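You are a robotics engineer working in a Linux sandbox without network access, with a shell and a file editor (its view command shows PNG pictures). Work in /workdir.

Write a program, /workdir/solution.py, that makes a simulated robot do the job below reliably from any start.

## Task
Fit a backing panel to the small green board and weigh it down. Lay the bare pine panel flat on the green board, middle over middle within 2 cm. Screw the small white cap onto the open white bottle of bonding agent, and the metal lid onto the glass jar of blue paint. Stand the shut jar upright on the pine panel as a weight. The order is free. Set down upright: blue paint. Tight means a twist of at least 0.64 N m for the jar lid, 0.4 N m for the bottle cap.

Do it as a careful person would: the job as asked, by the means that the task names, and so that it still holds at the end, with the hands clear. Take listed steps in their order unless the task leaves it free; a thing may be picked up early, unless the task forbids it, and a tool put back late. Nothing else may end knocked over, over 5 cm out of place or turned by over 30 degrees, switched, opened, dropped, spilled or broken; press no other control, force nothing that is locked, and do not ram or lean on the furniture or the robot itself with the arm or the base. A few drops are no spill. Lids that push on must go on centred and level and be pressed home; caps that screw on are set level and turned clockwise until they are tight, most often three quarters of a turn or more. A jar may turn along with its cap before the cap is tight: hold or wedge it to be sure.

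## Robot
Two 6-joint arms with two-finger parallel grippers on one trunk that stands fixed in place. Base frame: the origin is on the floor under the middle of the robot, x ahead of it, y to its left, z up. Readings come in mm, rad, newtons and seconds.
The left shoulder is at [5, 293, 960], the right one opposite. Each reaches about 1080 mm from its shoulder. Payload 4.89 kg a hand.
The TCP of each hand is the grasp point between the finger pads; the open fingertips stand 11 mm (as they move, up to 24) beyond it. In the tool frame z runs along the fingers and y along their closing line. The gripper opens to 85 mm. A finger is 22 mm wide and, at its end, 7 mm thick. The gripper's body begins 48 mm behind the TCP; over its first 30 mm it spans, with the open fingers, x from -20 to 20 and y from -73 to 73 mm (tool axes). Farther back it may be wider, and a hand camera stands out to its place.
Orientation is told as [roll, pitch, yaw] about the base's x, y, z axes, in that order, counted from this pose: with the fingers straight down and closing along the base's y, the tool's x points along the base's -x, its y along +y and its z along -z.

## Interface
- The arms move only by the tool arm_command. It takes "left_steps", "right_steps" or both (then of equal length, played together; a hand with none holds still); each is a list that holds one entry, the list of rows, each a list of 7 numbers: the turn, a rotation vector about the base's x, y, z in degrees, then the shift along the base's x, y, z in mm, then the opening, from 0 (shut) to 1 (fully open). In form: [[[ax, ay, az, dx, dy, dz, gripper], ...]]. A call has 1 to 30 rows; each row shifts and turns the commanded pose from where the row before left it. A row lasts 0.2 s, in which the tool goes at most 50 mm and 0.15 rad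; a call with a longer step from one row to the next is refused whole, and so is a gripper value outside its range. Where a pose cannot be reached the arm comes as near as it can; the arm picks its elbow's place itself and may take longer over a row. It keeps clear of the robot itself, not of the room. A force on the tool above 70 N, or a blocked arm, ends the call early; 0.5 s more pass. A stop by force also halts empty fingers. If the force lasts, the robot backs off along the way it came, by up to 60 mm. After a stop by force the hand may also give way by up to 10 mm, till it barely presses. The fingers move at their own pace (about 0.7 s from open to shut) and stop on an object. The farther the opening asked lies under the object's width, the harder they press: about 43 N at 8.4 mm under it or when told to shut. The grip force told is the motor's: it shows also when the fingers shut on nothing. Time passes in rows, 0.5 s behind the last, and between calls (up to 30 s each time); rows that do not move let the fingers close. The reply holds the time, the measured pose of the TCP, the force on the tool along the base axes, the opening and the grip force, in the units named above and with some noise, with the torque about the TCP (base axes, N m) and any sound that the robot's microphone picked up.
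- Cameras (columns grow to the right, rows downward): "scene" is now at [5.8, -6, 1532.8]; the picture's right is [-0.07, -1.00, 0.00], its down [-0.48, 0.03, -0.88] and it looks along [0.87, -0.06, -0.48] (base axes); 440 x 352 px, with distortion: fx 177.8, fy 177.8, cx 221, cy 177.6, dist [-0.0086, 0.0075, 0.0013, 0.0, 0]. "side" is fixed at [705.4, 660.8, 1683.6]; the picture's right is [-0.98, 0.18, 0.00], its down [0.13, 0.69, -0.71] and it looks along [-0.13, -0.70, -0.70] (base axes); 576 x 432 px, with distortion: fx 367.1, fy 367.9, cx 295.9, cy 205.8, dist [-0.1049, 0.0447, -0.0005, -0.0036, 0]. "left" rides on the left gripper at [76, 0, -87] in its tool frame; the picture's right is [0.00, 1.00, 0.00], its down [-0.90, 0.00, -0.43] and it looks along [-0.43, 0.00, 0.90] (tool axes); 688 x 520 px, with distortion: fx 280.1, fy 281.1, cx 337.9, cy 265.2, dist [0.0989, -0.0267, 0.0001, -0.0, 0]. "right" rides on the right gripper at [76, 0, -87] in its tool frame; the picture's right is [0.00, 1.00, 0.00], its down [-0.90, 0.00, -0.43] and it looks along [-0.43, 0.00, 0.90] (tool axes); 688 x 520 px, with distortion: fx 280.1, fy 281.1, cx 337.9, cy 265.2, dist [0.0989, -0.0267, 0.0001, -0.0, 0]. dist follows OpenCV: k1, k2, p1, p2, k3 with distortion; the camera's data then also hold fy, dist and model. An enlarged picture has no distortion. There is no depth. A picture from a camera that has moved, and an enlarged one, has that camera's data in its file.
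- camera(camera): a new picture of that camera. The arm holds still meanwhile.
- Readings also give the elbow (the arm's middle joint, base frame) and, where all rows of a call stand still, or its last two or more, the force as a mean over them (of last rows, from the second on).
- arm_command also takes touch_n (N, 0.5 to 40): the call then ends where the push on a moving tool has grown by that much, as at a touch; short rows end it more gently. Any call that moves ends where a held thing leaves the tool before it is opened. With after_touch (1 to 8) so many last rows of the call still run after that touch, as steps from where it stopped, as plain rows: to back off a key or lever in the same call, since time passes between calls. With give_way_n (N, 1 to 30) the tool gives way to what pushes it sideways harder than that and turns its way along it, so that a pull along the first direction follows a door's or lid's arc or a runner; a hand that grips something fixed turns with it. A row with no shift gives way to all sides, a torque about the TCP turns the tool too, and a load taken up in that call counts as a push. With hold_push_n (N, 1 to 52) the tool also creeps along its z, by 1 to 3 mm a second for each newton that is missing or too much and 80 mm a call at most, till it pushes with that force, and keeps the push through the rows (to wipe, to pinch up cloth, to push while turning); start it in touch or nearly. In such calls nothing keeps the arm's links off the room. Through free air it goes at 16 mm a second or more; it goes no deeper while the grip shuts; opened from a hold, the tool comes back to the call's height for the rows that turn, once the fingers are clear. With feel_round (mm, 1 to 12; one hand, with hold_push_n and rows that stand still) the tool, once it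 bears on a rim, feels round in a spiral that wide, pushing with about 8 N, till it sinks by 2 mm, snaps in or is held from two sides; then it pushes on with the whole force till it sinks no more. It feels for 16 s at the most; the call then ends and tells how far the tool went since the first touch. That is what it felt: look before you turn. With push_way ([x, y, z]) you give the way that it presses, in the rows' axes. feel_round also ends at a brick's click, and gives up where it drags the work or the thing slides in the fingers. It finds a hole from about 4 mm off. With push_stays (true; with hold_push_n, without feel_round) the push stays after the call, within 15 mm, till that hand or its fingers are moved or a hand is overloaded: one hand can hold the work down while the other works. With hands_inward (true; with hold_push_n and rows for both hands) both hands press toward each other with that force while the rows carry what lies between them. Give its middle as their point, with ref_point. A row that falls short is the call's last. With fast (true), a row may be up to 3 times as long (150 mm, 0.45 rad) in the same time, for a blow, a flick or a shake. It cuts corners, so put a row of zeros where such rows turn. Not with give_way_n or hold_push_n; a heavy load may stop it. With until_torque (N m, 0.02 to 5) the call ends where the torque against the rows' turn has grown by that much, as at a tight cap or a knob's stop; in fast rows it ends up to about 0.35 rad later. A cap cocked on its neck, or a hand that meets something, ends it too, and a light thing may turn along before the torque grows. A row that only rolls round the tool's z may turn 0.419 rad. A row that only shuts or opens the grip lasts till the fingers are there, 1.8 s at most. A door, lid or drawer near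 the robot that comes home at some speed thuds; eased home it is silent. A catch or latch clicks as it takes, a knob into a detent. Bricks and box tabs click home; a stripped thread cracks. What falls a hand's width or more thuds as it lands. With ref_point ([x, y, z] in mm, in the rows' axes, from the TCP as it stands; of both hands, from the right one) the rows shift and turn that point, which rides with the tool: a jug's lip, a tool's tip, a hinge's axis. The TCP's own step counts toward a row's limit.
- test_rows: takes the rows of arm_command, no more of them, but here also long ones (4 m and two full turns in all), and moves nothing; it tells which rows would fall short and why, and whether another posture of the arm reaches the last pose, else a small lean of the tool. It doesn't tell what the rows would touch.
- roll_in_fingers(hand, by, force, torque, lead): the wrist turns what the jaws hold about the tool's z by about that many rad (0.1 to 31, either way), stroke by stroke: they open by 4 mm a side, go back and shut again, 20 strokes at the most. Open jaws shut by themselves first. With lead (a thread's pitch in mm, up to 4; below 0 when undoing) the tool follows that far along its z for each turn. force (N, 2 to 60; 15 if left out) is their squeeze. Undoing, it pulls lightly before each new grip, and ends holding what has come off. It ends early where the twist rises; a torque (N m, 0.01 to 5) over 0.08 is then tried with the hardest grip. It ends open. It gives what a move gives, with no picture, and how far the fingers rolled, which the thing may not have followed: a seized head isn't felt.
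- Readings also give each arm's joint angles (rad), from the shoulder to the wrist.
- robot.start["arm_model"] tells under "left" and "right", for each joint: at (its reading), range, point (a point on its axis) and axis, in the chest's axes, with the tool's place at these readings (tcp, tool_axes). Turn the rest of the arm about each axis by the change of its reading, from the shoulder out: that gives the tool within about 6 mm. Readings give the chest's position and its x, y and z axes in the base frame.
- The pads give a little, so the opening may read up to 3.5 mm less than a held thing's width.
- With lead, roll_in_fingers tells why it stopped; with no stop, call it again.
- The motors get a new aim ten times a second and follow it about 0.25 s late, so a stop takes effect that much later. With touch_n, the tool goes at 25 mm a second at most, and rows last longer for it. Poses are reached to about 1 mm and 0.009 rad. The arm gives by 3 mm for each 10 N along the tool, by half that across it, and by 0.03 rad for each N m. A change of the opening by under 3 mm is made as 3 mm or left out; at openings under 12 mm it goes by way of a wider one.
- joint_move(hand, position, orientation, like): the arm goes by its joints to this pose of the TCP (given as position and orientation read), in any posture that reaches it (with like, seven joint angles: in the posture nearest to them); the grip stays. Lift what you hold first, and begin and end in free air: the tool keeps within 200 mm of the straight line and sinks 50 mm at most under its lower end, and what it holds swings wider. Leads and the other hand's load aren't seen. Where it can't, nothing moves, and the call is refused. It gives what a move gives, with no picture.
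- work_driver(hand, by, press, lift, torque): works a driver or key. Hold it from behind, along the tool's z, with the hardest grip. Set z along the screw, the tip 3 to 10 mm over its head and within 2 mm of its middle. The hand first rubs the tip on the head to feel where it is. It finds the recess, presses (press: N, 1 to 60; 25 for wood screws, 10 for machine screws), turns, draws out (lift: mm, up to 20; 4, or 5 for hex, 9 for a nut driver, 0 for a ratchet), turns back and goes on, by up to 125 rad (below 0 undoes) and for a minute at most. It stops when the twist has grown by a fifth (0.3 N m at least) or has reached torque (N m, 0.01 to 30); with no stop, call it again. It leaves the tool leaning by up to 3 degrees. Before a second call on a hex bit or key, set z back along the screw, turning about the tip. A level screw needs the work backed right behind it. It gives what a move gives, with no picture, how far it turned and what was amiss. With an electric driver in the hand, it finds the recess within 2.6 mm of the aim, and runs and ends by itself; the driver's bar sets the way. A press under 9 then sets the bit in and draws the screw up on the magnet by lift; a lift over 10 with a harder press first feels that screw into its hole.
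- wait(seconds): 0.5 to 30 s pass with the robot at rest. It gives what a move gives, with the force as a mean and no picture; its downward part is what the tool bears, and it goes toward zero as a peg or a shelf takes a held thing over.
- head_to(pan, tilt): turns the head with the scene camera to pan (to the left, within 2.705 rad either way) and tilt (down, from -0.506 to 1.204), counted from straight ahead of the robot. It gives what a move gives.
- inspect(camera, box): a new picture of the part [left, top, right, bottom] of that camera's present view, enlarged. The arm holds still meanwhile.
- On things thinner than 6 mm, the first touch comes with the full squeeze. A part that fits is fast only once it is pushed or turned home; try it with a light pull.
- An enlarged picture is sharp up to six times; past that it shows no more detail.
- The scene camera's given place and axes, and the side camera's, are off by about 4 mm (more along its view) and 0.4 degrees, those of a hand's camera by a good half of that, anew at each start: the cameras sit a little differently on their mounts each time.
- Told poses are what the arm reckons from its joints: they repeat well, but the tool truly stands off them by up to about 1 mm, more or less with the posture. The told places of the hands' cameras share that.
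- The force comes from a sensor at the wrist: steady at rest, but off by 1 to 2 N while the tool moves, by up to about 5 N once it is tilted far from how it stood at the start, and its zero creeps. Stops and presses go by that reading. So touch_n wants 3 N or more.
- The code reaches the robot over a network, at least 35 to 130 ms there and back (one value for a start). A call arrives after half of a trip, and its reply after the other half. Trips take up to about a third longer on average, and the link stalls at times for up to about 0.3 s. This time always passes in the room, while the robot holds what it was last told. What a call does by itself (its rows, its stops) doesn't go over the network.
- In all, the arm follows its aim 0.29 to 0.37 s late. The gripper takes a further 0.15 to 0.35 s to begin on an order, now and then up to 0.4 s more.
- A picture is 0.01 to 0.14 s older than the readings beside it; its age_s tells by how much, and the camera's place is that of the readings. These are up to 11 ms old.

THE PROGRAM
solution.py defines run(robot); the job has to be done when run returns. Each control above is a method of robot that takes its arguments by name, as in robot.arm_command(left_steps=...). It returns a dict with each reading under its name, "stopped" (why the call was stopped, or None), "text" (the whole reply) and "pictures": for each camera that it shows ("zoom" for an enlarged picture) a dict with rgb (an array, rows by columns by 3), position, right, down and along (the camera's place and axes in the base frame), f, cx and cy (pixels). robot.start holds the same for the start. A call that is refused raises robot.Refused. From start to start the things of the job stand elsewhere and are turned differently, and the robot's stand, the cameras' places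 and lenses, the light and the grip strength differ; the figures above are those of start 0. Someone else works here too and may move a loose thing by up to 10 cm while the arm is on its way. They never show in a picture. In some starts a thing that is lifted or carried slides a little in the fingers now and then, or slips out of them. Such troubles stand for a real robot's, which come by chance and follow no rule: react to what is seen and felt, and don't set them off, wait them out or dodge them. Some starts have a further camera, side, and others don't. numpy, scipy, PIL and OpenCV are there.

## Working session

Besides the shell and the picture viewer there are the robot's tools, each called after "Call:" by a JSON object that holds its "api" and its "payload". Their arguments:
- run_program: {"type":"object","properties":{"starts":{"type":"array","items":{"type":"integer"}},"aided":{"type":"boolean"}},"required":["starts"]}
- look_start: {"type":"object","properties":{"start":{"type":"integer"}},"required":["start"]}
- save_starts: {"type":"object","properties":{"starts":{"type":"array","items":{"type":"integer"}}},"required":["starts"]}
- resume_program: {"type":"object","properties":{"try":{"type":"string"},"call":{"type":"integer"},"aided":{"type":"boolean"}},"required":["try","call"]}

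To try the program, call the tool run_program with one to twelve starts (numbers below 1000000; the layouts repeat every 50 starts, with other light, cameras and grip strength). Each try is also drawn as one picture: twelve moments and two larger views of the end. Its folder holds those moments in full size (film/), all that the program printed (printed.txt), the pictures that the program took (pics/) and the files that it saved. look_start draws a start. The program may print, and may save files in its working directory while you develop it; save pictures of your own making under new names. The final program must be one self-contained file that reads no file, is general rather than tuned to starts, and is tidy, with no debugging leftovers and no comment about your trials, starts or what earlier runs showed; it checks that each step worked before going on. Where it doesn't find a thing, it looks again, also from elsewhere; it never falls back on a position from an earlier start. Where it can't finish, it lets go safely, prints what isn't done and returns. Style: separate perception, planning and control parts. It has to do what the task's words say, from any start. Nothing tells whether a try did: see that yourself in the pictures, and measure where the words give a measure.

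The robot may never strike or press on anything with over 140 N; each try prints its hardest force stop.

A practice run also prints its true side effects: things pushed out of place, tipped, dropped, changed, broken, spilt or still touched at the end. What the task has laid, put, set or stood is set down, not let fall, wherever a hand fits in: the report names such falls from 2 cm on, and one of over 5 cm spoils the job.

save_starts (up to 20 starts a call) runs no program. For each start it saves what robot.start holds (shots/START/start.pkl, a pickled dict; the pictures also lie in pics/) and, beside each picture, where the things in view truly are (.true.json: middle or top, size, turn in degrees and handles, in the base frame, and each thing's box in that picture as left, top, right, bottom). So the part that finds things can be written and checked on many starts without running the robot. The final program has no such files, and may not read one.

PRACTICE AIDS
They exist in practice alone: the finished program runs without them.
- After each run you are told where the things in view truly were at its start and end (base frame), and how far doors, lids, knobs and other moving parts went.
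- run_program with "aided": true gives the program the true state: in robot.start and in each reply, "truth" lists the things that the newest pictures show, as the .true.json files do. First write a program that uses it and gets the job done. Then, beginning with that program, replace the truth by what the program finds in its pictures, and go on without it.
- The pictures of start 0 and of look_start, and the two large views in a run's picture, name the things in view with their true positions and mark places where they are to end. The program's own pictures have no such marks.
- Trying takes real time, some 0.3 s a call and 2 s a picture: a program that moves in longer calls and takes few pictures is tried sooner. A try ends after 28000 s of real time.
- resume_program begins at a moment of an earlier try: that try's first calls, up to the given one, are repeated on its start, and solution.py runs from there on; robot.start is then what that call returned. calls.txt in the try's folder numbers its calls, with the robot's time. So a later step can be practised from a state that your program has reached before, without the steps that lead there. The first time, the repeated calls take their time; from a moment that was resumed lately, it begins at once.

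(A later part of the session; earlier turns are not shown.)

View /workdir/view/a.png

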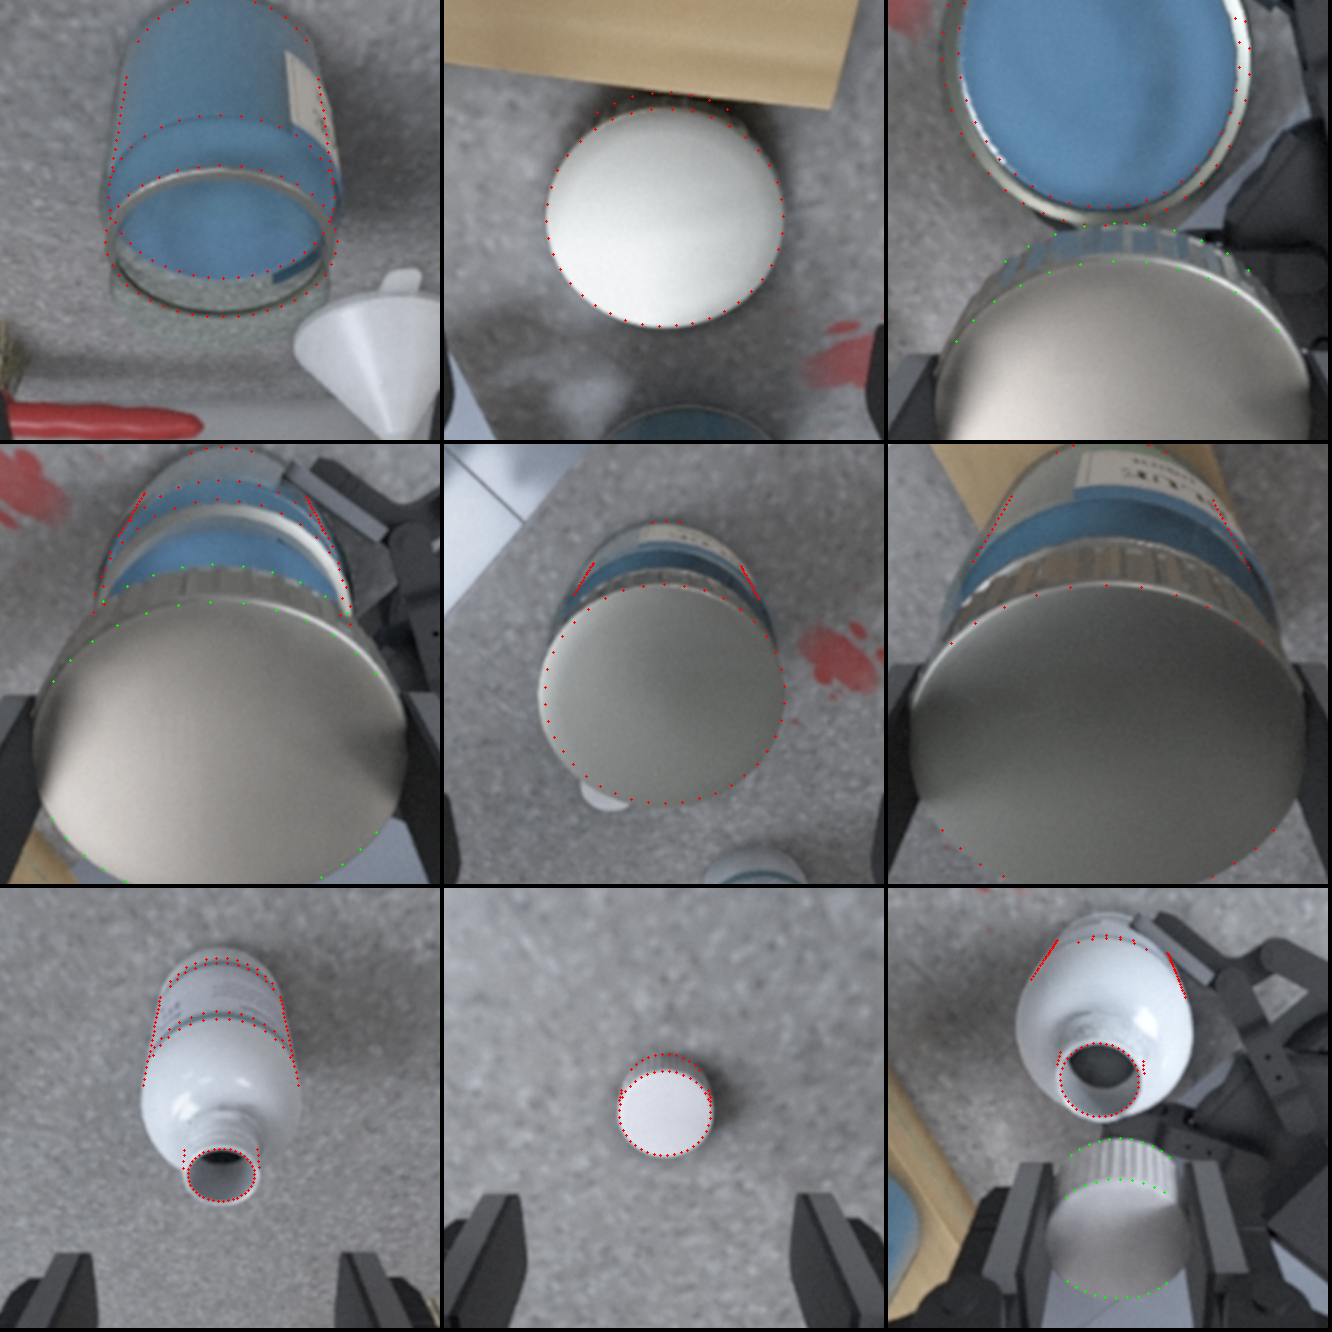

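```bash
cd /workdir && ls src dev runs && wc -l src/* && cat dev/build.sh dev/tail.py dev/sub.py dev/show.sh
```

```text
dev:
build.sh
c1.py
c2.py
c3.py
c4.py
c5.py
c6.py
e1.py
e2.py
e3.py
e4.py
e5.py
e6.py
e7.py
e8.py
e9.py
f1.py
f2.py
f3.py
f4.py
k2.py
lay.py
lib.py
lk.py
lk2.py
lk3.py
m1.py
m2.py
mk.sh
mont.py
p1.py
p2.py
p3.py
p4.py
pl.py
r1.py
show.sh
sub.py
summ.py
t_kin.py
tail.py
util.py
v1.py

runs:
002_start0
003_start0
004_start0
005_start3
006_start3
007_start0
007_start51
007_start52
007_start54
007_start55
007_start57
007_start61
007_start62
007_start63
007_start64
007_start67
007_start68
008_start0
009_start0
010_start0
010_start51
010_start61
011_start61
012_start61
013_start51

src:
00_head.py
10_geometry.py
15_things.py
20_view.py
21_calib.py
22_find.py
23_room.py
30_scene.py
31_steps.py
40_arms.py
50_hands.py
60_job.py
   17 src/00_head.py
  178 src/10_geometry.py
  143 src/15_things.py
  141 src/20_view.py
   83 src/21_calib.py
  165 src/22_find.py
   46 src/23_room.py
  189 src/30_scene.py
  238 src/31_steps.py
   92 src/40_arms.py
  292 src/50_hands.py
   83 src/60_job.py
 1667 total
#!/bin/bash
# dev/build.sh [debug]  -> solution.py
cd /workdir; cat src/*.py > solution.py
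if [ "$1" = debug ]; then cat dev/tail.py >> solution.py; fi
python -c "import ast;ast.parse(open('/workdir/solution.py').read())" && wc -l solution.py


# ---------------------------------------------------------------- DEBUG TAIL (dev only)
import pickle, time, traceback, os
np.set_printoptions(precision=2, suppress=True, linewidth=200)
TN = {'pine panel': 'pine sample board', 'green board': 'green sample board', 'bottle': 'spare bonding agent bottle',
      'paint jar': 'blue paint jar', 'jar lid': 'jar lid', 'bottle cap': 'bottle cap'}
DBG = dict(truth={}, n=0, clock=0, views=[], moved={})
def _tat(name):
    t = DBG['truth'].get(TN[name])
    return None if t is None else np.array([*t['centre'][:2], t['foot_top_z'][0]])
def _err(th):
    t = _tat(th.shape.name)
    if t is None: return ''
    T = DBG['truth'][TN[th.shape.name]]
    return f"err {th.at - t}" + (f" dyaw {np.degrees(wrap(th.yaw - rad(T['yaw']), math.pi)):.1f}" if isinstance(th.shape, Board) else '') + (f" TILT {T['tilt']}" if T['tilt'] > 2 else '')
class Spy:
    def __init__(s, r): s.r = r; s.start = r.start; s.Refused = r.Refused; s.note(r.start)
    def note(s, rep):
        for t in rep.get('truth') or []:
            o = DBG['truth'].get(t['name'])
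            if o and t['name'] in TN.values() and norm(np.array(o['centre']) - t['centre']) > 15:
                print(f"      truth: {t['name'][-10:]} {o['centre']} -> {t['centre']} tilt {t['tilt']}")
            DBG['truth'][t['name']] = t
    def __getattr__(s, name):
        def call(**k):
            DBG['n'] += 1
            rep = getattr(s.r, name)(**k)
            if 'clock' in rep:
                DBG['clock'] = rep['clock']
                hs = [h for h in HANDS if h + '_steps' in k] or HANDS
                ex = [l for l in rep['text'].split('\n') if not l.startswith(('left', 'right', 'chest', 'head pan', 'clock', 'stopped'))]
                o = {a: b for a, b in k.items() if not a.endswith('_steps')}
                print(f"   #{DBG['n']} t{rep['clock']:.0f}", *[f"{h[0]}{len(k.get(h + '_steps', [[]])[0])} {rep[h + '_position']} F{rep[h + '_force']} M{rep[h + '_moment'][2]} op{rep[h + '_opening']} g{rep[h + '_grip_force']} q{rep[h + '_joint angles'][-1]:.2f}" for h in hs], o or '', (rep['stopped'] or '')[:150], ex or '')
            s.note(rep)
            return rep
        return call
_view = Arms.view
def view(self, hand):
    pic = self.robot.camera(camera=hand)["pictures"][hand]
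    v = View(pic, self.opening(hand), self.lenses[hand])
    v.rec = dict(pic=pic, op=self.opening(hand), hand=hand, truth=dict(DBG['truth']), n=DBG['n'])
    return v
Arms.view = view
def _dump(tag, views, **more):
    pickle.dump(dict(log=[v.rec for v in views], lens=[(v.lens.error, v.lens.tint) for v in views], truth=dict(DBG['truth']), **more), open(f"{DBG['n']:03d}_{tag}.pkl", 'wb'))
_look = Worker.look
def look(self, hands):
    s = _look(self, hands); _dump('look', s, level=self.planned.level, things={k: (t.at, t.yaw, t.shape.height) for k, t in self.planned.things.items()}); return s
Worker.look = look
_track = Sight.track
def track(self, thing, *a, **k):
    r = _track(self, thing, *a, **k)
    if len(self.views) <= 2: print(f"  track {thing.shape.name} moved {r[0].at - thing.at} support {r[1]:.2f} {_err(r[0])}")
    return r
Sight.track = track
_find = find_things
def find_things(views, level, shapes, *a, **k):
    t = time.process_time(); th = _find(views, level, shapes, *a, **k)
    print(f"SURVEY #{DBG['n']} t{DBG['clock']:.0f} level {level:.1f} cpu {time.process_time() - t:.1f}", 'MISSING' * (len(th) < len(shapes)), [s.name for s in shapes if s.name not in th] or '')
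    for x in th.values(): print(f"  {x.shape.name} {x.at} {Sight(views).support(x):.2f} {_err(x)}")
    _dump('survey', views, level=level, shapes=[(s.name, s.height) for s in shapes])
    return th
_do = Job.do
def do(self, plan):
    if isinstance(plan, Carry):
        z = plan.grip.pose.axes[:, 2]
        print('STEP carry', plan.thing.shape.name, plan.thing.at, '->', plan.goal, plan.grip.hand, 'lean %.0f' % np.degrees(np.arccos(min(1, -z[2]))))
    elif isinstance(plan, Laying): print('STEP lay', np.degrees(list(plan.leans.values())))
    else: print('STEP shut', plan.container.shape.name)
    _do(self, plan)
Job.do = do
_run = run
def run(robot):
    try: _run(Spy(robot))
    except Exception: traceback.print_exc(file=__import__('sys').stdout); raise
    print('END t', DBG['clock'], 'cpu %.0f' % time.process_time())
def sub(path,*pairs):
    path='/workdir/src/'+path if not path.startswith('/') else path
    s=open(path).read()
    for a,b in pairs:
        if isinstance(a,tuple):
            i=s.index(a[0]); j=s.index(a[1],i) if a[1] else len(s); s=s[:i]+b+s[j:]
        else:
            assert a in s,(path,a); s=s.replace(a,b)
    open(path,'w').write(s)
#!/bin/bash
# brief log of a run
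grep -v '^   #' $1/printed.txt | awk '/^SURVEY/{print; s=1; next} /^  (bottle|paint|pine|green|jar)/{next} {print}' | grep -v 'support 0.[0-3]' | cut -c1-170
```

```bash
cd /workdir && cat src/00_head* src/10_geometry* src/15_things* src/20_view*
```

```text
"""Lay the pine panel on the green board, shut the bottle and the paint jar, and stand the jar on the panel.

Parts: geometry and the robot's model, perception, planning, control, and the job itself.
Lengths are in mm, angles in rad, and everything is in the base frame unless it says otherwise.
"""
import heapq
import itertools
import math
from contextlib import contextmanager, suppress
from dataclasses import dataclass, replace
from functools import cache, cached_property, partial

import cv2
import numpy as np
from scipy import ndimage, optimize
from scipy.spatial.transform import Rotation


# ======================================================================================================
# Geometry and the robot's model
# ======================================================================================================

HANDS = ("left", "right")
SIDE = {"left": 1, "right": -1}
OTHER = {"left": "right", "right": "left"}
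UP = np.array([0.0, 0.0, 1.0])
FINGERS_DOWN = np.diag([-1.0, 1.0, -1.0])
OPEN = 85.0
rad = math.radians


class Trouble(Exception):
    """A step did not work; the message says what was seen or felt."""


class NoWay(Trouble):
    """No clear motion was found for a step."""


def turn(vector):
    return Rotation.from_rotvec(vector).as_matrix()


def turn_vector(matrix):
    return Rotation.from_matrix(matrix).as_rotvec()


def heading(angle):
    return np.array([math.cos(angle), math.sin(angle), 0.0])


def wrap(angle, period=2 * math.pi):
    return (angle + period / 2) % period - period / 2


def norm(vector):
    return float(np.linalg.norm(vector))


@dataclass(frozen=True)
class Pose:
    """A place and three axes (the matrix's columns)."""
    at: np.ndarray
    axes: np.ndarray

    def __add__(self, shift):
        return Pose(self.at + shift, self.axes)

    def to_base(self, points):
        return self.at + np.asarray(points) @ self.axes.T

    def to_local(self, points):
        return (np.asarray(points) - self.at) @ self.axes

    def carrying(self, local):
        """A pose that is given in this pose's frame, in the base frame."""
        return Pose(self.to_base(local.at), self.axes @ local.axes)

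    def toward(self, other, share):
        swing = turn_vector(other.axes @ self.axes.T)
        return Pose(self.at + (other.at - self.at) * share, turn(swing * share) @ self.axes)

    def gap(self, other):
        """Distance and angle to another pose."""
        return norm(other.at - self.at), norm(turn_vector(other.axes @ self.axes.T))


def tool_pose(at, yaw=0.0, lean=0.0):
    """Fingers tipped from straight down by lean toward the heading yaw, with the camera behind them."""
    return Pose(np.asarray(at, float), turn(UP * yaw) @ turn([0, -lean, 0]) @ FINGERS_DOWN)


def finger_reach(opening):
    """How far the fingertips stand beyond the TCP at this opening."""
    return -33.0 + math.sqrt(57.5 ** 2 - (opening / 2 - 5.6) ** 2)


def hand_boxes(opening):
    """The hand as boxes (low corner, high corner) in the tool frame: fingers first, then palm and camera."""
    half, tip = opening / 2, finger_reach(opening)
    knuckle = 64 + opening / 9
    finger = [((-11, half, tip - 6), (11, half + 8, tip)),
              ((-11, half, tip - 38), (11, half + 14, tip - 6)),
              ((-19, half, tip - 55), (19, half + 33, tip - 38)),
              ((-19, half * 0.7, -68), (19, (half + 33 + knuckle) / 2, tip - 50)),
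              ((-19, 10, -95), (19, knuckle, -58))]
    mirrored = [((a[0], -b[1], a[2]), (b[0], -a[1], b[2])) for a, b in finger]
    body = [((-20, -40, -100), (20, 40, -48)), ((-59, -20, -121), (-28, 20, -84)), ((63, -14, -117), (96, 14, -83))]
    return np.array(finger + mirrored + body, float)


def box_corners(box):
    return np.array(list(itertools.product(*box.T)))


@cache
def hand_points(opening):
    """Points all over the hand, in the tool frame."""
    return np.concatenate([list(itertools.product(*(np.linspace(a, b, math.ceil((b - a) / 20) + 1) for a, b in box.T)))
                           for box in hand_boxes(opening)])


# The right arm; the left one is its mirror image.
ARM_BASE = np.array([60.0, -420.0, 960.0])
UPPER_ARM, FOREARM, WRIST_SIDE, WRIST_OUT, WRIST_TO_TCP = 425.0, 392.0, 134.0, 100.0, 242.0
JOINT_LOW = np.array([-2.967, -1.658, 0.035, -1.152, -2.967, -3.054])
JOINT_HIGH = np.array([2.967, 1.955, 2.862, 4.765, 2.967, 3.054])


def mirror(hand):
    return np.array([1.0, -SIDE[hand], 1.0])


def arm_chain(hand, angles):
    """The joints' places from the elbow to the wrist, and the tool's pose."""
    swing, shoulder, elbow, pitch, tilt, roll = angles
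    out, aside = heading(swing), heading(swing + math.pi / 2)
    bend = shoulder + elbow - pitch
    link = math.cos(bend) * out - math.sin(bend) * UP
    along = math.cos(tilt) * aside - math.sin(tilt) * (math.sin(bend) * out + math.cos(bend) * UP)
    across = math.sin(roll) * np.cross(link, along) - math.cos(roll) * link
    joints = ARM_BASE + np.cumsum([UPPER_ARM * (math.sin(shoulder) * out + math.cos(shoulder) * UP),
                                   FOREARM * (math.sin(shoulder + elbow) * out + math.cos(shoulder + elbow) * UP),
                                   WRIST_SIDE * aside, WRIST_OUT * link], 0)
    joints, along, across = joints * mirror(hand), along * mirror(hand), across * mirror(hand)
    return joints, Pose(joints[-1] + WRIST_TO_TCP * along, np.column_stack([across, np.cross(along, across), along]))


def arm_angles(hand, pose, spare=0.06):
    """Joint angles for a tool pose with the elbow up, or None where a joint would come near its end."""
    along, across = pose.axes[:, 2] * mirror(hand), pose.axes[:, 0] * mirror(hand)
    wrist = pose.at * mirror(hand) - WRIST_TO_TCP * along - ARM_BASE
    swing = math.atan2(wrist[1], wrist[0]) - math.asin(min(1.0, WRIST_SIDE / math.hypot(wrist[0], wrist[1])))
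    out, aside = heading(swing), heading(swing + math.pi / 2)
    tilt = math.acos(max(-1.0, min(1.0, along @ aside)))
    bend = math.atan2(-along @ out, -along[2])
    link = math.cos(bend) * out - math.sin(bend) * UP
    ahead, above = (wrist - WRIST_OUT * link) @ out, wrist[2] - WRIST_OUT * link[2]
    fold = (ahead ** 2 + above ** 2 - UPPER_ARM ** 2 - FOREARM ** 2) / (2 * UPPER_ARM * FOREARM)
    if abs(fold) > 0.98 or math.sin(tilt) < 0.3:
        return None
    elbow = math.acos(fold)
    shoulder = math.atan2(ahead, above) - math.atan2(FOREARM * math.sin(elbow), UPPER_ARM + FOREARM * fold)
    pitch = (shoulder + elbow - bend - JOINT_LOW[3]) % (2 * math.pi) + JOINT_LOW[3]
    angles = np.array([swing, shoulder, elbow, pitch, tilt, math.atan2(across @ np.cross(link, along), -across @ link)])
    return angles if (angles > JOINT_LOW + spare).all() and (angles < JOINT_HIGH - spare).all() else None


def arm_balls(hand, angles):
    """Middles and radii of balls that enclose the forearm and the wrist."""
    (elbow, first, second, third), tool = arm_chain(hand, angles)
    middles = [*np.linspace(elbow, first, 6), (first + second) / 2, second, third,
               *tool.to_base([[0, 0, -190], [0, 0, -150], [0, 0, -115]])]
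    return np.array(middles), np.array([62.0] * 9 + [55, 42, 42])


@dataclass(frozen=True)
class Arm:
    """An arm with its tool at a pose, as something that is in the way."""
    hand: str
    tool: Pose
    opening: float

    def distance(self, points):
        boxes = hand_boxes(self.opening)
        local = self.tool.to_local(points)[..., None, :]
        beyond = np.maximum(boxes[:, 0] - local, local - boxes[:, 1])
        gaps = (np.linalg.norm(np.maximum(beyond, 0), axis=-1) + np.minimum(beyond.max(-1), 0)).min(-1)
        angles = arm_angles(self.hand, self.tool, spare=0.0)
        if angles is None:
            return gaps
        middles, radii = arm_balls(self.hand, angles)
        return np.minimum(gaps, (np.linalg.norm(points[..., None, :] - middles, axis=-1) - radii).min(-1))


# ======================================================================================================
# The things of the job
# ======================================================================================================

@dataclass(frozen=True)
class Round:
    """A round thing. Heights count from its foot."""
    name: str
    steps: tuple    # (radius, top height) of stacked cylinders that enclose it
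    rims: tuple     # (radius, height) of circles that show whole from above
    bands: tuple    # (radius, height) of circles that show on the near side only
    flanks: tuple   # (radius, low, high) of straight walls
    pinch: tuple    # (width, lowest height) of the part at its top by which it is carried
    yaws = (0.0,)

    @property
    def radius(self):
        return self.steps[0][0]

    @property
    def height(self):
        return self.steps[-1][1]

    def distance(self, points):
        out, up = np.hypot(points[..., 0], points[..., 1]), points[..., 2]
        return np.min([box_distance(out - radius, np.maximum(up - top, -up)) for radius, top in self.steps], 0)

    def beside(self, points):
        """Distance from the outline, as seen from above."""
        return np.hypot(points[..., 0], points[..., 1]) - self.radius

    def skin(self):
        lows = [0.0] + [top for _, top in self.steps]
        return np.concatenate([circle(radius, z, 16)[0] for (radius, top), low in zip(self.steps, lows)
                               for z in (low, top)])

    def edges(self, eye):
        """Points and tangents of the edges that an eye sees."""
        parts = [circle(radius, z, 40) for radius, z in self.rims if eye[2] > z + 30]
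        far = math.hypot(eye[0], eye[1])
        for radius, z in self.bands:
            points, tangents = circle(radius, z, 40)
            sight = eye - points
            near = (sight[:, :2] * points[:, :2]).sum(1) > 0.12 * radius * np.linalg.norm(sight, axis=1)
            parts.append((points[near], tangents[near]))
        for (radius, low, high), way in itertools.product(self.flanks, (1, -1)):
            if far > 1.3 * radius:
                foot = radius * heading(math.atan2(eye[1], eye[0]) + way * math.acos(radius / far))
                parts.append(segment(foot + UP * low, foot + UP * high, int((high - low) / 5) + 2))
        return tuple(np.concatenate(part) for part in zip(*parts))


@dataclass(frozen=True)
class Board:
    name: str
    length: float = 160.0
    width: float = 89.0
    height: float = 19.0
    yaws = tuple(np.radians(np.arange(-90, 90, 10)))

    @property
    def radius(self):
        return math.hypot(self.length, self.width) / 2

    def distance(self, points):
        return box_distance(self.beside(points), np.abs(points[..., 2] - self.height / 2) - self.height / 2)

    def beside(self, points):
        return box_distance(np.abs(points[..., 0]) - self.length / 2, np.abs(points[..., 1]) - self.width / 2)

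    def skin(self):
        top = self.edges(UP * 1e3)[0][::2]
        return np.concatenate([top, top * [1, 1, 0]])

    def edges(self, eye):
        corners = np.array([[1, 1, 2], [-1, 1, 2], [-1, -1, 2], [1, -1, 2]]) * [self.length, self.width, self.height] / 2
        sides = list(zip(corners, np.roll(corners, 1, 0)))
        sides += [(a * [1, 1, 0], b * [1, 1, 0]) for a, b in sides if np.cross(b - a, eye - a)[2] > 30 * norm(b - a)]
        parts = [segment(a, b, int(norm(b - a) / 7)) for a, b in sides]
        return tuple(np.concatenate(part) for part in zip(*parts))


def box_distance(a, b):
    """Signed distance from a corner's inside, given how far a point lies beyond each of its two faces."""
    return np.hypot(np.maximum(a, 0), np.maximum(b, 0)) + np.minimum(np.maximum(a, b), 0)


def circle(radius, z, count):
    angles = np.arange(count) * 2 * math.pi / count
    cos, sin, flat = np.cos(angles), np.sin(angles), np.zeros(count)
    return np.column_stack([radius * cos, radius * sin, flat + z]), np.column_stack([-sin, cos, flat])


def segment(a, b, count):
    shares = (np.arange(count)[:, None] + 0.5) / count
    return a + (b - a) * shares, np.tile((b - a) / norm(b - a), (count, 1))


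PANEL = Board("pine panel")
BOARD = Board("green board")
CAP = Round("bottle cap", steps=((15, 16),), rims=((14.5, 16),), bands=((15, 0.5),), flanks=((15, 1, 14),),
            pinch=(30, 3))
LID = Round("jar lid", steps=((37, 15),), rims=((35.5, 15),), bands=((37, 0.5),), flanks=(), pinch=(74, 3))
BOTTLE = Round("bottle", steps=((29.5, 100), (24, 108), (15, 117), (12.2, 133)), rims=((10.6, 133),),
               bands=((29.5, 20), (29.5, 26), (29.5, 76), (29.5, 82)), flanks=((29.5, 5, 92), (12.2, 119, 132)),
               pinch=(24.4, 119))
JAR = Round("paint jar", steps=((41, 74), (38, 88), (34.3, 103)), rims=((38.5, 67), (37.3, 86.5)), bands=((38.5, 4),),
            flanks=((38.5, 6, 65),), pinch=(68.6, 87))
SHUT_BOTTLE = replace(BOTTLE, steps=BOTTLE.steps[:3] + ((15, 138),), rims=((14.5, 138),), flanks=BOTTLE.flanks[:1],
                      pinch=(30, 122))
SHUT_JAR = replace(JAR, steps=JAR.steps[:2] + ((37, 106.5),), rims=((35.5, 106.5),), pinch=(74, 89))


@dataclass(frozen=True)
class Thing:
    """A shape that stands with the middle of its foot at a place."""
    shape: object
    at: np.ndarray
    yaw: float = 0.0

    @property
    def pose(self):
        return Pose(self.at, turn(UP * self.yaw))

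    def distance(self, points):
        return self.shape.distance(self.pose.to_local(points))

    @property
    def top(self):
        return self.at[2] + self.shape.height

    def beside(self, points):
        return self.shape.beside(self.pose.to_local(points))

    def skin(self):
        return self.pose.to_base(self.shape.skin())

    def edges(self, eye):
        pose = self.pose
        points, tangents = self.shape.edges(pose.to_local(eye))
        return pose.to_base(points), tangents @ pose.axes.T


# ======================================================================================================
# Perception: pictures and their geometry
# ======================================================================================================

TOOL_FROM_CAMERA = Pose(np.array([0.0, 30.7, 111.5]), np.array([[0, 1, 0], [-0.903, 0, -0.43], [-0.43, 0, 0.903]]))


class Lens:
    """What is measured about one hand's camera: the error of its mount (shift, turn) and its tint on grey."""

    def __init__(self):
        self.error = np.zeros(6)
        self.tint = np.zeros(2)


def peak_offset(before, peak, after):
    """Where a parabola through three evenly spaced values peaks, in steps from the middle one."""
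    return np.clip(0.5 * (after - before) / np.maximum(2 * peak - before - after, 1e-9), -1, 1)


def blur(image, sigma):
    return cv2.GaussianBlur(image, (0, 0), sigma)


def ramp(value, zero, one):
    return np.clip((value - zero) / (one - zero), 0, 1)


class View:
    """One picture of a hand's camera."""

    def __init__(self, picture, opening, lens):
        self.rgb = np.asarray(picture["rgb"], np.float32)
        self.opening, self.lens = opening, lens
        axes = np.column_stack([picture["right"], picture["down"], picture["along"]])
        self.told = Pose(np.asarray(picture["position"], float), turn(turn_vector(axes)))
        self.tool = self.told.carrying(TOOL_FROM_CAMERA)
        self.focal = np.array([picture["f"], picture.get("fy", picture["f"])])
        self.centre = np.array([picture["cx"], picture["cy"]])
        self.dist = np.asarray(picture.get("dist", np.zeros(5)), float)
        self.clear = np.ones(self.rgb.shape[:2], np.float32)
        for box in hand_boxes(opening)[:11]:
            corners = np.maximum(box_corners(box + [[-2], [2]]), [-np.inf, -np.inf, -75])
            outline = cv2.convexHull(self.project(self.tool.to_base(corners)).astype(np.int32))
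            cv2.fillConvexPoly(self.clear, outline, 0.0)

    @property
    def camera(self):
        return self.told.carrying(Pose(self.lens.error[:3], turn(self.lens.error[3:])))

    def project(self, points):
        local = self.camera.to_local(points)
        flat = np.clip(local[..., :2] / np.maximum(local[..., 2:], 1e-3), -1.4, 1.4)
        x, y = flat[..., 0], flat[..., 1]
        k1, k2, p1, p2, k3 = self.dist
        r2 = x * x + y * y
        gain = 1 + r2 * (k1 + r2 * (k2 + r2 * k3))
        bent = np.stack([x * gain + 2 * p1 * x * y + p2 * (r2 + 2 * x * x),
                         y * gain + p1 * (r2 + 2 * y * y) + 2 * p2 * x * y], -1)
        return bent * self.focal + self.centre

    def on_level(self, sights, level):
        """Where lines of sight, given in the camera's axes, meet a level plane."""
        camera = self.camera
        rays = sights @ camera.axes.T
        return camera.at + rays * ((level - camera.at[2]) / rays[..., 2:])

    @staticmethod
    def sample(image, pixels):
        """Values of a picture-sized array at pixels of any shape; zero outside of the picture."""
        flat = pixels.reshape(-1, 2).astype(np.float32)
        padded = np.pad(flat, ((0, 256 - len(flat) % 256), (0, 0))).reshape(-1, 256, 2)
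        values = cv2.remap(image, padded, None, cv2.INTER_LINEAR)
        return values.reshape(-1, *image.shape[2:])[:len(flat)].reshape(pixels.shape[:-1] + image.shape[2:])

    def sees(self, pixels):
        return self.sample(self.clear, pixels) > 0.99

    @cached_property
    def light(self):
        return np.log(self.rgb.mean(2) + 8)

    @cached_property
    def hue(self):
        """Red and blue against green, as logarithms."""
        channels = np.log(blur(self.rgb, 1.0) + 8)
        return channels[..., ::2] - channels[..., 1:2]

    @cached_property
    def edge_ways(self):
        """Which way the picture's edges run: cosine and sine of twice their normal's angle, faded where weak."""
        colours = np.log(blur(self.rgb, 0.7) + 8)
        dx, dy = (cv2.Sobel(colours, -1, *order, scale=0.125) for order in ((1, 0), (0, 1)))
        xx, yy, xy = (blur((a * b).mean(2), 1.0) for a, b in ((dx, dx), (dy, dy), (dx, dy)))
        return np.dstack([xx - yy, 2 * xy]) / (xx + yy + 0.025 ** 2)[..., None]

    def runs_along(self, pixels, normals):
        """Near 1 where the picture has an edge with this normal, near 0 on random or empty ground."""
        twice = np.stack([normals[..., 0] ** 2 - normals[..., 1] ** 2, 2 * normals[..., 0] * normals[..., 1]], -1)
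        return (self.sample(self.edge_ways, pixels) * twice).sum(-1)

    def across(self, points, tangents):
        """Pixels of points on edges, and the unit directions across these edges in the picture."""
        pixels = self.project(points)
        along = self.project(points + 0.5 * tangents) - pixels
        along /= np.linalg.norm(along, axis=-1, keepdims=True) + 1e-9
        return pixels, np.stack([-along[..., 1], along[..., 0]], -1)

    def nearest_edges(self, points, tangents, reach):
        """For points on a model's edges: the strongest edge within reach (pixels), its normal and contrast."""
        pixels, normals = self.across(points, tangents)
        steps = np.arange(-reach - 1, reach + 1.01, 0.5)
        lines = pixels[:, None] + normals[:, None] * steps[:, None]
        sideways = normals[:, None, ::-1] * [1, -1]
        profile = sum(self.sample(self.rgb, lines + k * sideways) for k in (-1, 0, 1)) / 3
        slope = np.linalg.norm(profile[:, 2:] - profile[:, :-2], axis=2)
        best = 1 + (slope * (1 - 0.5 * (steps[1:-1] / (reach + 1)) ** 2))[:, 1:-1].argmax(1)
        before, peak, after = (slope[np.arange(len(best)), best + k] for k in (-1, 0, 1))
        offset = steps[1 + best] + 0.5 * peak_offset(before, peak, after)
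        contrast = peak / (profile.mean((1, 2)) + 10) * (peak >= np.maximum(before, after))
        return pixels + normals * offset[:, None], normals, contrast


class Grid:
    """Square cells over the part of the counter that the arms can reach."""
    LOW, HIGH = np.array([480.0, -640.0]), np.array([1100.0, 640.0])

    def __init__(self, cell):
        self.cell = cell
        xs, ys = (np.arange(a, b, cell) for a, b in zip(self.LOW, self.HIGH))
        self.xy = np.stack(np.meshgrid(xs, ys, indexing="ij"), -1)
        self.shape = self.xy.shape[:2]

    def points(self, level):
        return np.dstack([self.xy, np.full(self.shape, level)])

    def index(self, xy):
        cells = np.rint((np.asarray(xy)[..., :2] - self.LOW) / self.cell).astype(int)
        return tuple(np.moveaxis(np.clip(cells, 0, np.array(self.shape) - 1), -1, 0))
```

```bash
cd /workdir && cat src/21_calib* src/22_find* src/23_room*
```

```text
# ======================================================================================================
# Perception: the counter's grain gives its height, the cameras' errors and the places where it is bare
# ======================================================================================================

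GRAIN_GRID = Grid(1.5)
WORKTOP_HEIGHT = 910.0


def grain(view, level):
    """The fine pattern of the picture, laid out on a level plane, and where the view shows that plane."""
    pixels = view.project(GRAIN_GRID.points(level))
    grey = view.sample(view.light, pixels)
    seen = cv2.erode(view.sees(pixels).astype(np.uint8), np.ones((7, 7))) > 0
    return np.clip(blur(grey, 0.8) - blur(grey, 2.5), -0.04, 0.04) * seen, seen


def grain_matches(views, level):
    """Lines of sight to the same patches of counter: (first view, second view, sights in each)."""
    half, search = 18, 12
    laid = [grain(view, level) for view in views]
    rows, columns = GRAIN_GRID.shape
    matches = []
    for a, b in itertools.combinations(range(len(views)), 2):
        shared = cv2.erode((laid[a][1] & laid[b][1]).astype(np.uint8), np.ones((2 * half, 2 * half)))
        wide = np.pad(laid[b][0], search)
        pairs = []
        for i, j in itertools.product(range(half, rows - half, 30), range(half, columns - half, 30)):
            if not shared[i, j]:
                continue
            fit = cv2.matchTemplate(wide[i - half:i + half + 2 * search, j - half:j + half + 2 * search],
                                    laid[a][0][i - half:i + half, j - half:j + half], cv2.TM_CCOEFF_NORMED)
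            di, dj = np.unravel_index(fit.argmax(), fit.shape)
            if fit[di, dj] > 0.45 and 0 < di < 2 * search and 0 < dj < 2 * search:
                shift = np.array([di + peak_offset(*fit[di - 1:di + 2, dj]), dj + peak_offset(*fit[di, dj - 1:dj + 2])])
                here = GRAIN_GRID.xy[i, j]
                pairs.append([[*here, level], [*(here + (shift - search) * GRAIN_GRID.cell), level]])
        if len(pairs) >= 4:
            pairs = np.array(pairs)
            matches.append((views[a], views[b],
                            views[a].camera.to_local(pairs[:, 0]), views[b].camera.to_local(pairs[:, 1])))
    return matches


def pad_edges(view):
    """Points and tangents of the finger pads' edges that stand dark against the scene."""
    tip = finger_reach(view.opening)
    points, tangents = [], []
    for y in (view.opening / 2, -view.opening / 2):
        points += [(x, y, tip) for x in np.linspace(-8, 7, 8)] + [(-11, y, tip - z) for z in np.linspace(4, 33, 12)]
        tangents += [(1, 0, 0)] * 8 + [(0, 0, 1)] * 12
    return view.tool.to_base(points), np.array(tangents) @ view.tool.axes.T


def calibrate(views, lenses):
    """Set the lenses so that all views agree on the counter and on their own fingers; return the counter's level."""
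    matches = grain_matches(views, WORKTOP_HEIGHT)
    if sum(len(match[2]) for match in matches) < 60:
        raise Trouble("the cameras' pictures do not agree on the counter")
    pads = [pad_edges(view) for view in views]

    def errors(values):
        for lens, own in zip(lenses, values[1:].reshape(-1, 6)):
            lens.error = own / [1, 1, 1, 500, 500, 500]
        level = WORKTOP_HEIGHT + values[0]
        on_counter = [(a.on_level(sight_a, level) - b.on_level(sight_b, level))[:, :2].ravel() / 1.5
                      for a, b, sight_a, sight_b in matches]
        on_pads = [((view.project(points) - found) * normals).sum(1) * (contrast > 0.15) / 0.3
                   for view, (points, _), (found, normals, contrast) in zip(views, pads, marks)]
        return np.concatenate(on_counter + on_pads + [values[1:] / 2])

    values = np.zeros(1 + 6 * len(lenses))
    for reach in (14, 5, 2.5):
        marks = [view.nearest_edges(*pad, reach) for view, pad in zip(views, pads)]
        values = optimize.least_squares(errors, values, loss="soft_l1").x
        errors(values)
    level = WORKTOP_HEIGHT + values[0]
    for lens in lenses:
        hues = [view.sample(view.hue, view.project(view.on_level(sights, level)))
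                for a, b, *both in matches for view, sights in zip((a, b), both) if view.lens is lens]
        lens.tint = np.median(np.concatenate(hues), 0)
    return level


# ======================================================================================================
# Perception: finding things, first roughly by their colour, then exactly by their edges
# ======================================================================================================

SEARCH_GRID = Grid(3.0)
SURE = 0.44


def likeness(view, hue, spread):
    return np.exp(-0.5 * (((view.hue - view.lens.tint - hue) / spread) ** 2).sum(2)).astype(np.float32)


def whiteness(view):
    around = cv2.medianBlur(cv2.resize((view.light * 40).astype(np.uint8), None, fx=0.125, fy=0.125), 21)
    brighter = view.light - cv2.resize(around, view.light.shape[::-1]) / np.float32(40)
    return ramp(brighter, 0.05, 0.4) * likeness(view, (-0.015, 0.03), 0.08)


def smoothness(view):
    detail = blur(np.abs(blur(view.light, 0.7) - blur(view.light, 2.0)), 1.5)
    return ramp(detail / np.median(detail[view.clear > 0]), 0.8, 0.35) * likeness(view, (0, -0.04), 0.08)


def bottle_colours(view):
    label = np.maximum(likeness(view, (-0.04, 0.06), 0.03), likeness(view, (-0.17, 0.06), 0.05))
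    return 0.7 * label + 0.3 * whiteness(view)


# For each thing: what tells it from its surroundings, and the heights at which to look for that.
CUES = {
    PANEL.name: (lambda view: likeness(view, (0.15, -0.30), 0.08), (19,)),
    BOARD.name: (lambda view: likeness(view, (-0.13, -0.21), 0.06), (19,)),
    JAR.name: (lambda view: likeness(view, (-0.32, 0.17), 0.12), (5, 35, 65)),
    BOTTLE.name: (bottle_colours, (5, 50, 95)),
    CAP.name: (whiteness, (16,)),
    LID.name: (smoothness, (15,)),
}


def rough_places(shape, views, foot):
    """The places where the shape's cue best fills its outline and not its surroundings: (score, thing)."""
    cue, heights = CUES[shape.name]
    total, seen = np.zeros((2, *SEARCH_GRID.shape), np.float32)
    for view in views:
        values = cue(view)
        for height in heights:
            pixels = view.project(SEARCH_GRID.points(foot + height))
            sees = view.sees(pixels)
            total += view.sample(values, pixels) * sees
            seen += sees
    mean, seen = total / np.maximum(seen, 1), np.minimum(seen, 1)
    span = np.arange(-int(shape.radius / 3) - 5, int(shape.radius / 3) + 6) * SEARCH_GRID.cell
    around = np.stack(np.meshgrid(span, span, 0.0, indexing="ij"), -1)[:, :, 0]

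    def average(stencil):
        kernel = (stencil / stencil.sum()).astype(np.float32)
        return cv2.filter2D(mean, -1, kernel) / np.maximum(cv2.filter2D(seen, -1, kernel), 0.6)

    distances = [Thing(shape, np.zeros(3), yaw).beside(around) for yaw in shape.yaws]
    scores = np.array([average(gap < -2) - average((gap > 2) & (gap < 14)) for gap in distances])
    best = scores.max(0)
    peaks = np.argwhere((best == ndimage.maximum_filter(best, 9)) & (best > 0.12))
    return [(best[i, j], Thing(shape, np.append(SEARCH_GRID.xy[i, j], foot), shape.yaws[scores[:, i, j].argmax()]))
            for i, j in peaks]


class Sight:
    """Some views, and the solids that may hide things in them."""

    def __init__(self, views, solids=()):
        self.views, self.solids = list(views), list(solids)

    def edges(self, thing):
        """For each view, the thing's edge points that it shows: (view, points, tangents)."""
        for view in self.views:
            eye = view.camera.at
            points, tangents = thing.edges(eye)
            seen = view.sees(view.project(points))
            way = points + (eye - points) * np.linspace(0.02, 0.6, 20)[:, None, None]
            for solid in self.solids:
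                seen &= solid.distance(way).min(0) > -2
            if seen.sum() >= 8:
                yield view, points[seen], tangents[seen]

    def snap(self, thing, span):
        """Slide the thing on its level, by span at the most, to where its edges best meet those of the pictures."""
        steps = np.linspace(-span, span, 25)
        shifts = np.stack(np.meshgrid(steps, steps, 0.0), -1).reshape(-1, 3)
        best = (0.0, thing)
        for twist in np.radians([-4, -2, 0, 2, 4]) if isinstance(thing.shape, Board) else [0.0]:
            trial = replace(thing, yaw=thing.yaw + twist)
            score = np.zeros(len(shifts))
            for view, points, tangents in self.edges(trial):
                normals = view.across(points, tangents)[1]
                score += view.runs_along(view.project(points + shifts[:, None]), normals).sum(1)
            if score.max() > best[0]:
                best = (score.max(), replace(trial, at=trial.at + shifts[score.argmax()]))
        return best[1]

    def fit(self, thing, height_doubt):
        """Least-squares fit of the thing's place and turn to the nearest edges in the pictures."""
        def moved(step):
            twist = step[3] / 80 * isinstance(thing.shape, Board)
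            return Thing(thing.shape, thing.at + step[:3], wrap(thing.yaw + twist, math.pi))

        def errors(step):
            pose = moved(step).pose
            across = [((view.project(pose.to_base(points)) - found) * normals).sum(1) * ramp(contrast, 0.05, 0.2) / 0.5
                      for view, points, found, normals, contrast in marks]
            return np.concatenate(across + [step / [5, 5, height_doubt, 5]])

        step = np.zeros(4)
        for reach in (3.5, 2.0):
            marks = [(view, moved(step).pose.to_local(points), *view.nearest_edges(points, tangents, reach))
                     for view, points, tangents in self.edges(moved(step))]
            step = optimize.least_squares(errors, step, loss="soft_l1").x
        return moved(step)

    def support(self, thing):
        """How well the pictures show the thing's edges where it is held to be: about 0 by chance, 1 at best."""
        shown = [view.runs_along(*view.across(points, tangents)) for view, points, tangents in self.edges(thing)]
        wanted = 0.5 * len(thing.edges(self.views[0].camera.at)[0])
        return sum(map(np.sum, shown)) / max(sum(map(len, shown)), wanted)

    def track(self, thing, span=12.0, rises=(0.0,)):
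        """The thing as it shows near its expected place, and its support."""
        snapped = max((self.snap(replace(thing, at=thing.at + UP * rise), span) for rise in rises), key=self.support)
        fitted = self.fit(snapped, 0.1 if len(rises) == 1 else 3.0)
        return fitted, self.support(fitted)

    def search(self, shape, feet, rises=(0.0,)):
        """The shape where it shows best, standing at one of these heights, or None where nothing is like it."""
        rough = [place for foot in feet for place in rough_places(shape, self.views, foot)]
        rough.sort(key=lambda place: -place[0])
        tracked = [(*self.track(thing, rises=rises), colour) for colour, thing in rough[:4] if colour > 0.5 * rough[0][0]]
        found = [(support + 0.5 * colour, thing) for thing, support, colour in tracked if support > SURE]
        return max(found, key=lambda each: each[0])[1] if found else None

    def locate(self, thing):
        """The thing near its expected place, or elsewhere on the same level if it shows better there, or None."""
        found = [self.track(thing)[0], self.search(thing.shape, [thing.at[2]])]
        best = max(filter(None, found), key=self.support)
        return replace(best, at=np.append(best.at[:2], thing.at[2])) if self.support(best) > SURE else None


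def find_things(views, level, shapes):
    """The things of these shapes that the views show, by name. Tall ones come first, as they hide parts of others."""
    things = {}
    for shape in shapes:
        sight = Sight(views, things.values())
        if shape is PANEL:
            thing = sight.search(shape, level + np.array([0, BOARD.height, 75]), rises=(-6, -3, 0, 3, 6))
        elif shape is SHUT_JAR:
            thing = sight.search(shape, [level, level + BOARD.height + PANEL.height])
        else:
            thing = sight.search(shape, [level])
        panel = things.get(PANEL.name)
        if shape is BOARD and thing is None and panel and abs(panel.at[2] - level - BOARD.height) < 5:
            covered, support = sight.track(Thing(BOARD, np.append(panel.at[:2], level), panel.yaw), span=20)
            thing = covered if support > SURE else None
        if thing is not None:
            things[shape.name] = thing
    return things


# ======================================================================================================
# Perception: the counter's front edge and whatever else stands on the counter
# ======================================================================================================

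ROOM_GRID = Grid(5.0)


def covered_counter(views, level, things):
    """For each view a map of the counter: -1 where it shows bare, 1 where something unknown covers it, else 0."""
    laid = [grain(view, level) for view in views]
    for view, (_, seen) in zip(views, laid):
        hidden = np.zeros(GRAIN_GRID.shape, np.uint8)
        for thing in things:
            shadow = view.on_level(view.camera.to_local(thing.skin()), level)
            cells = (shadow[:, 1::-1] - GRAIN_GRID.LOW[::-1]) / GRAIN_GRID.cell
            cv2.fillConvexPoly(hidden, cv2.convexHull(cells.astype(np.int32)), 1)
        seen &= cv2.dilate(hidden, np.ones((15, 15))) == 0
    power = [blur(fine * fine, 5) + 0.003 ** 2 for fine, _ in laid]
    agreement = np.full((len(views), *GRAIN_GRID.shape), -np.inf, np.float32)
    for a, b in itertools.combinations(range(len(views)), 2):
        alike = blur(laid[a][0] * laid[b][0], 5) / np.sqrt(power[a] * power[b])
        alike[~(laid[a][1] & laid[b][1])] = -np.inf
        agreement[[a, b]] = np.maximum(agreement[[a, b]], alike)
    bare = [cv2.morphologyEx((own > 0.5).astype(np.uint8), cv2.MORPH_OPEN, np.ones((15, 15))) > 0 for own in agreement]
    return np.where(bare, -1, np.isfinite(agreement)).astype(np.int8)


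def front_edge(cover):
    """The x at which the bare counter begins."""
    share = (cover < 0).any(0)[:, 200:-200].mean(1)
    return GRAIN_GRID.xy[np.argmax(share > 0.4), 0, 0]


def clutter_heights(views, cover, level, edge):
    """How high each cell may be filled: space counts as empty once bare counter is seen through it."""
    heights = np.zeros(ROOM_GRID.shape)
    filled = ROOM_GRID.xy[..., 0] > edge + 25
    for height in np.arange(5, 200, 10):
        points = ROOM_GRID.points(level + height)
        votes = np.array([own[GRAIN_GRID.index(view.on_level(view.camera.to_local(points), level))]
                          for view, own in zip(views, cover)])
        filled &= (votes >= 0).all(0) & ((votes > 0).sum(0) >= 2)
        heights[filled] = height + 5
    return ndimage.grey_closing(ndimage.grey_opening(heights, size=(4, 4)), size=(5, 5))
```

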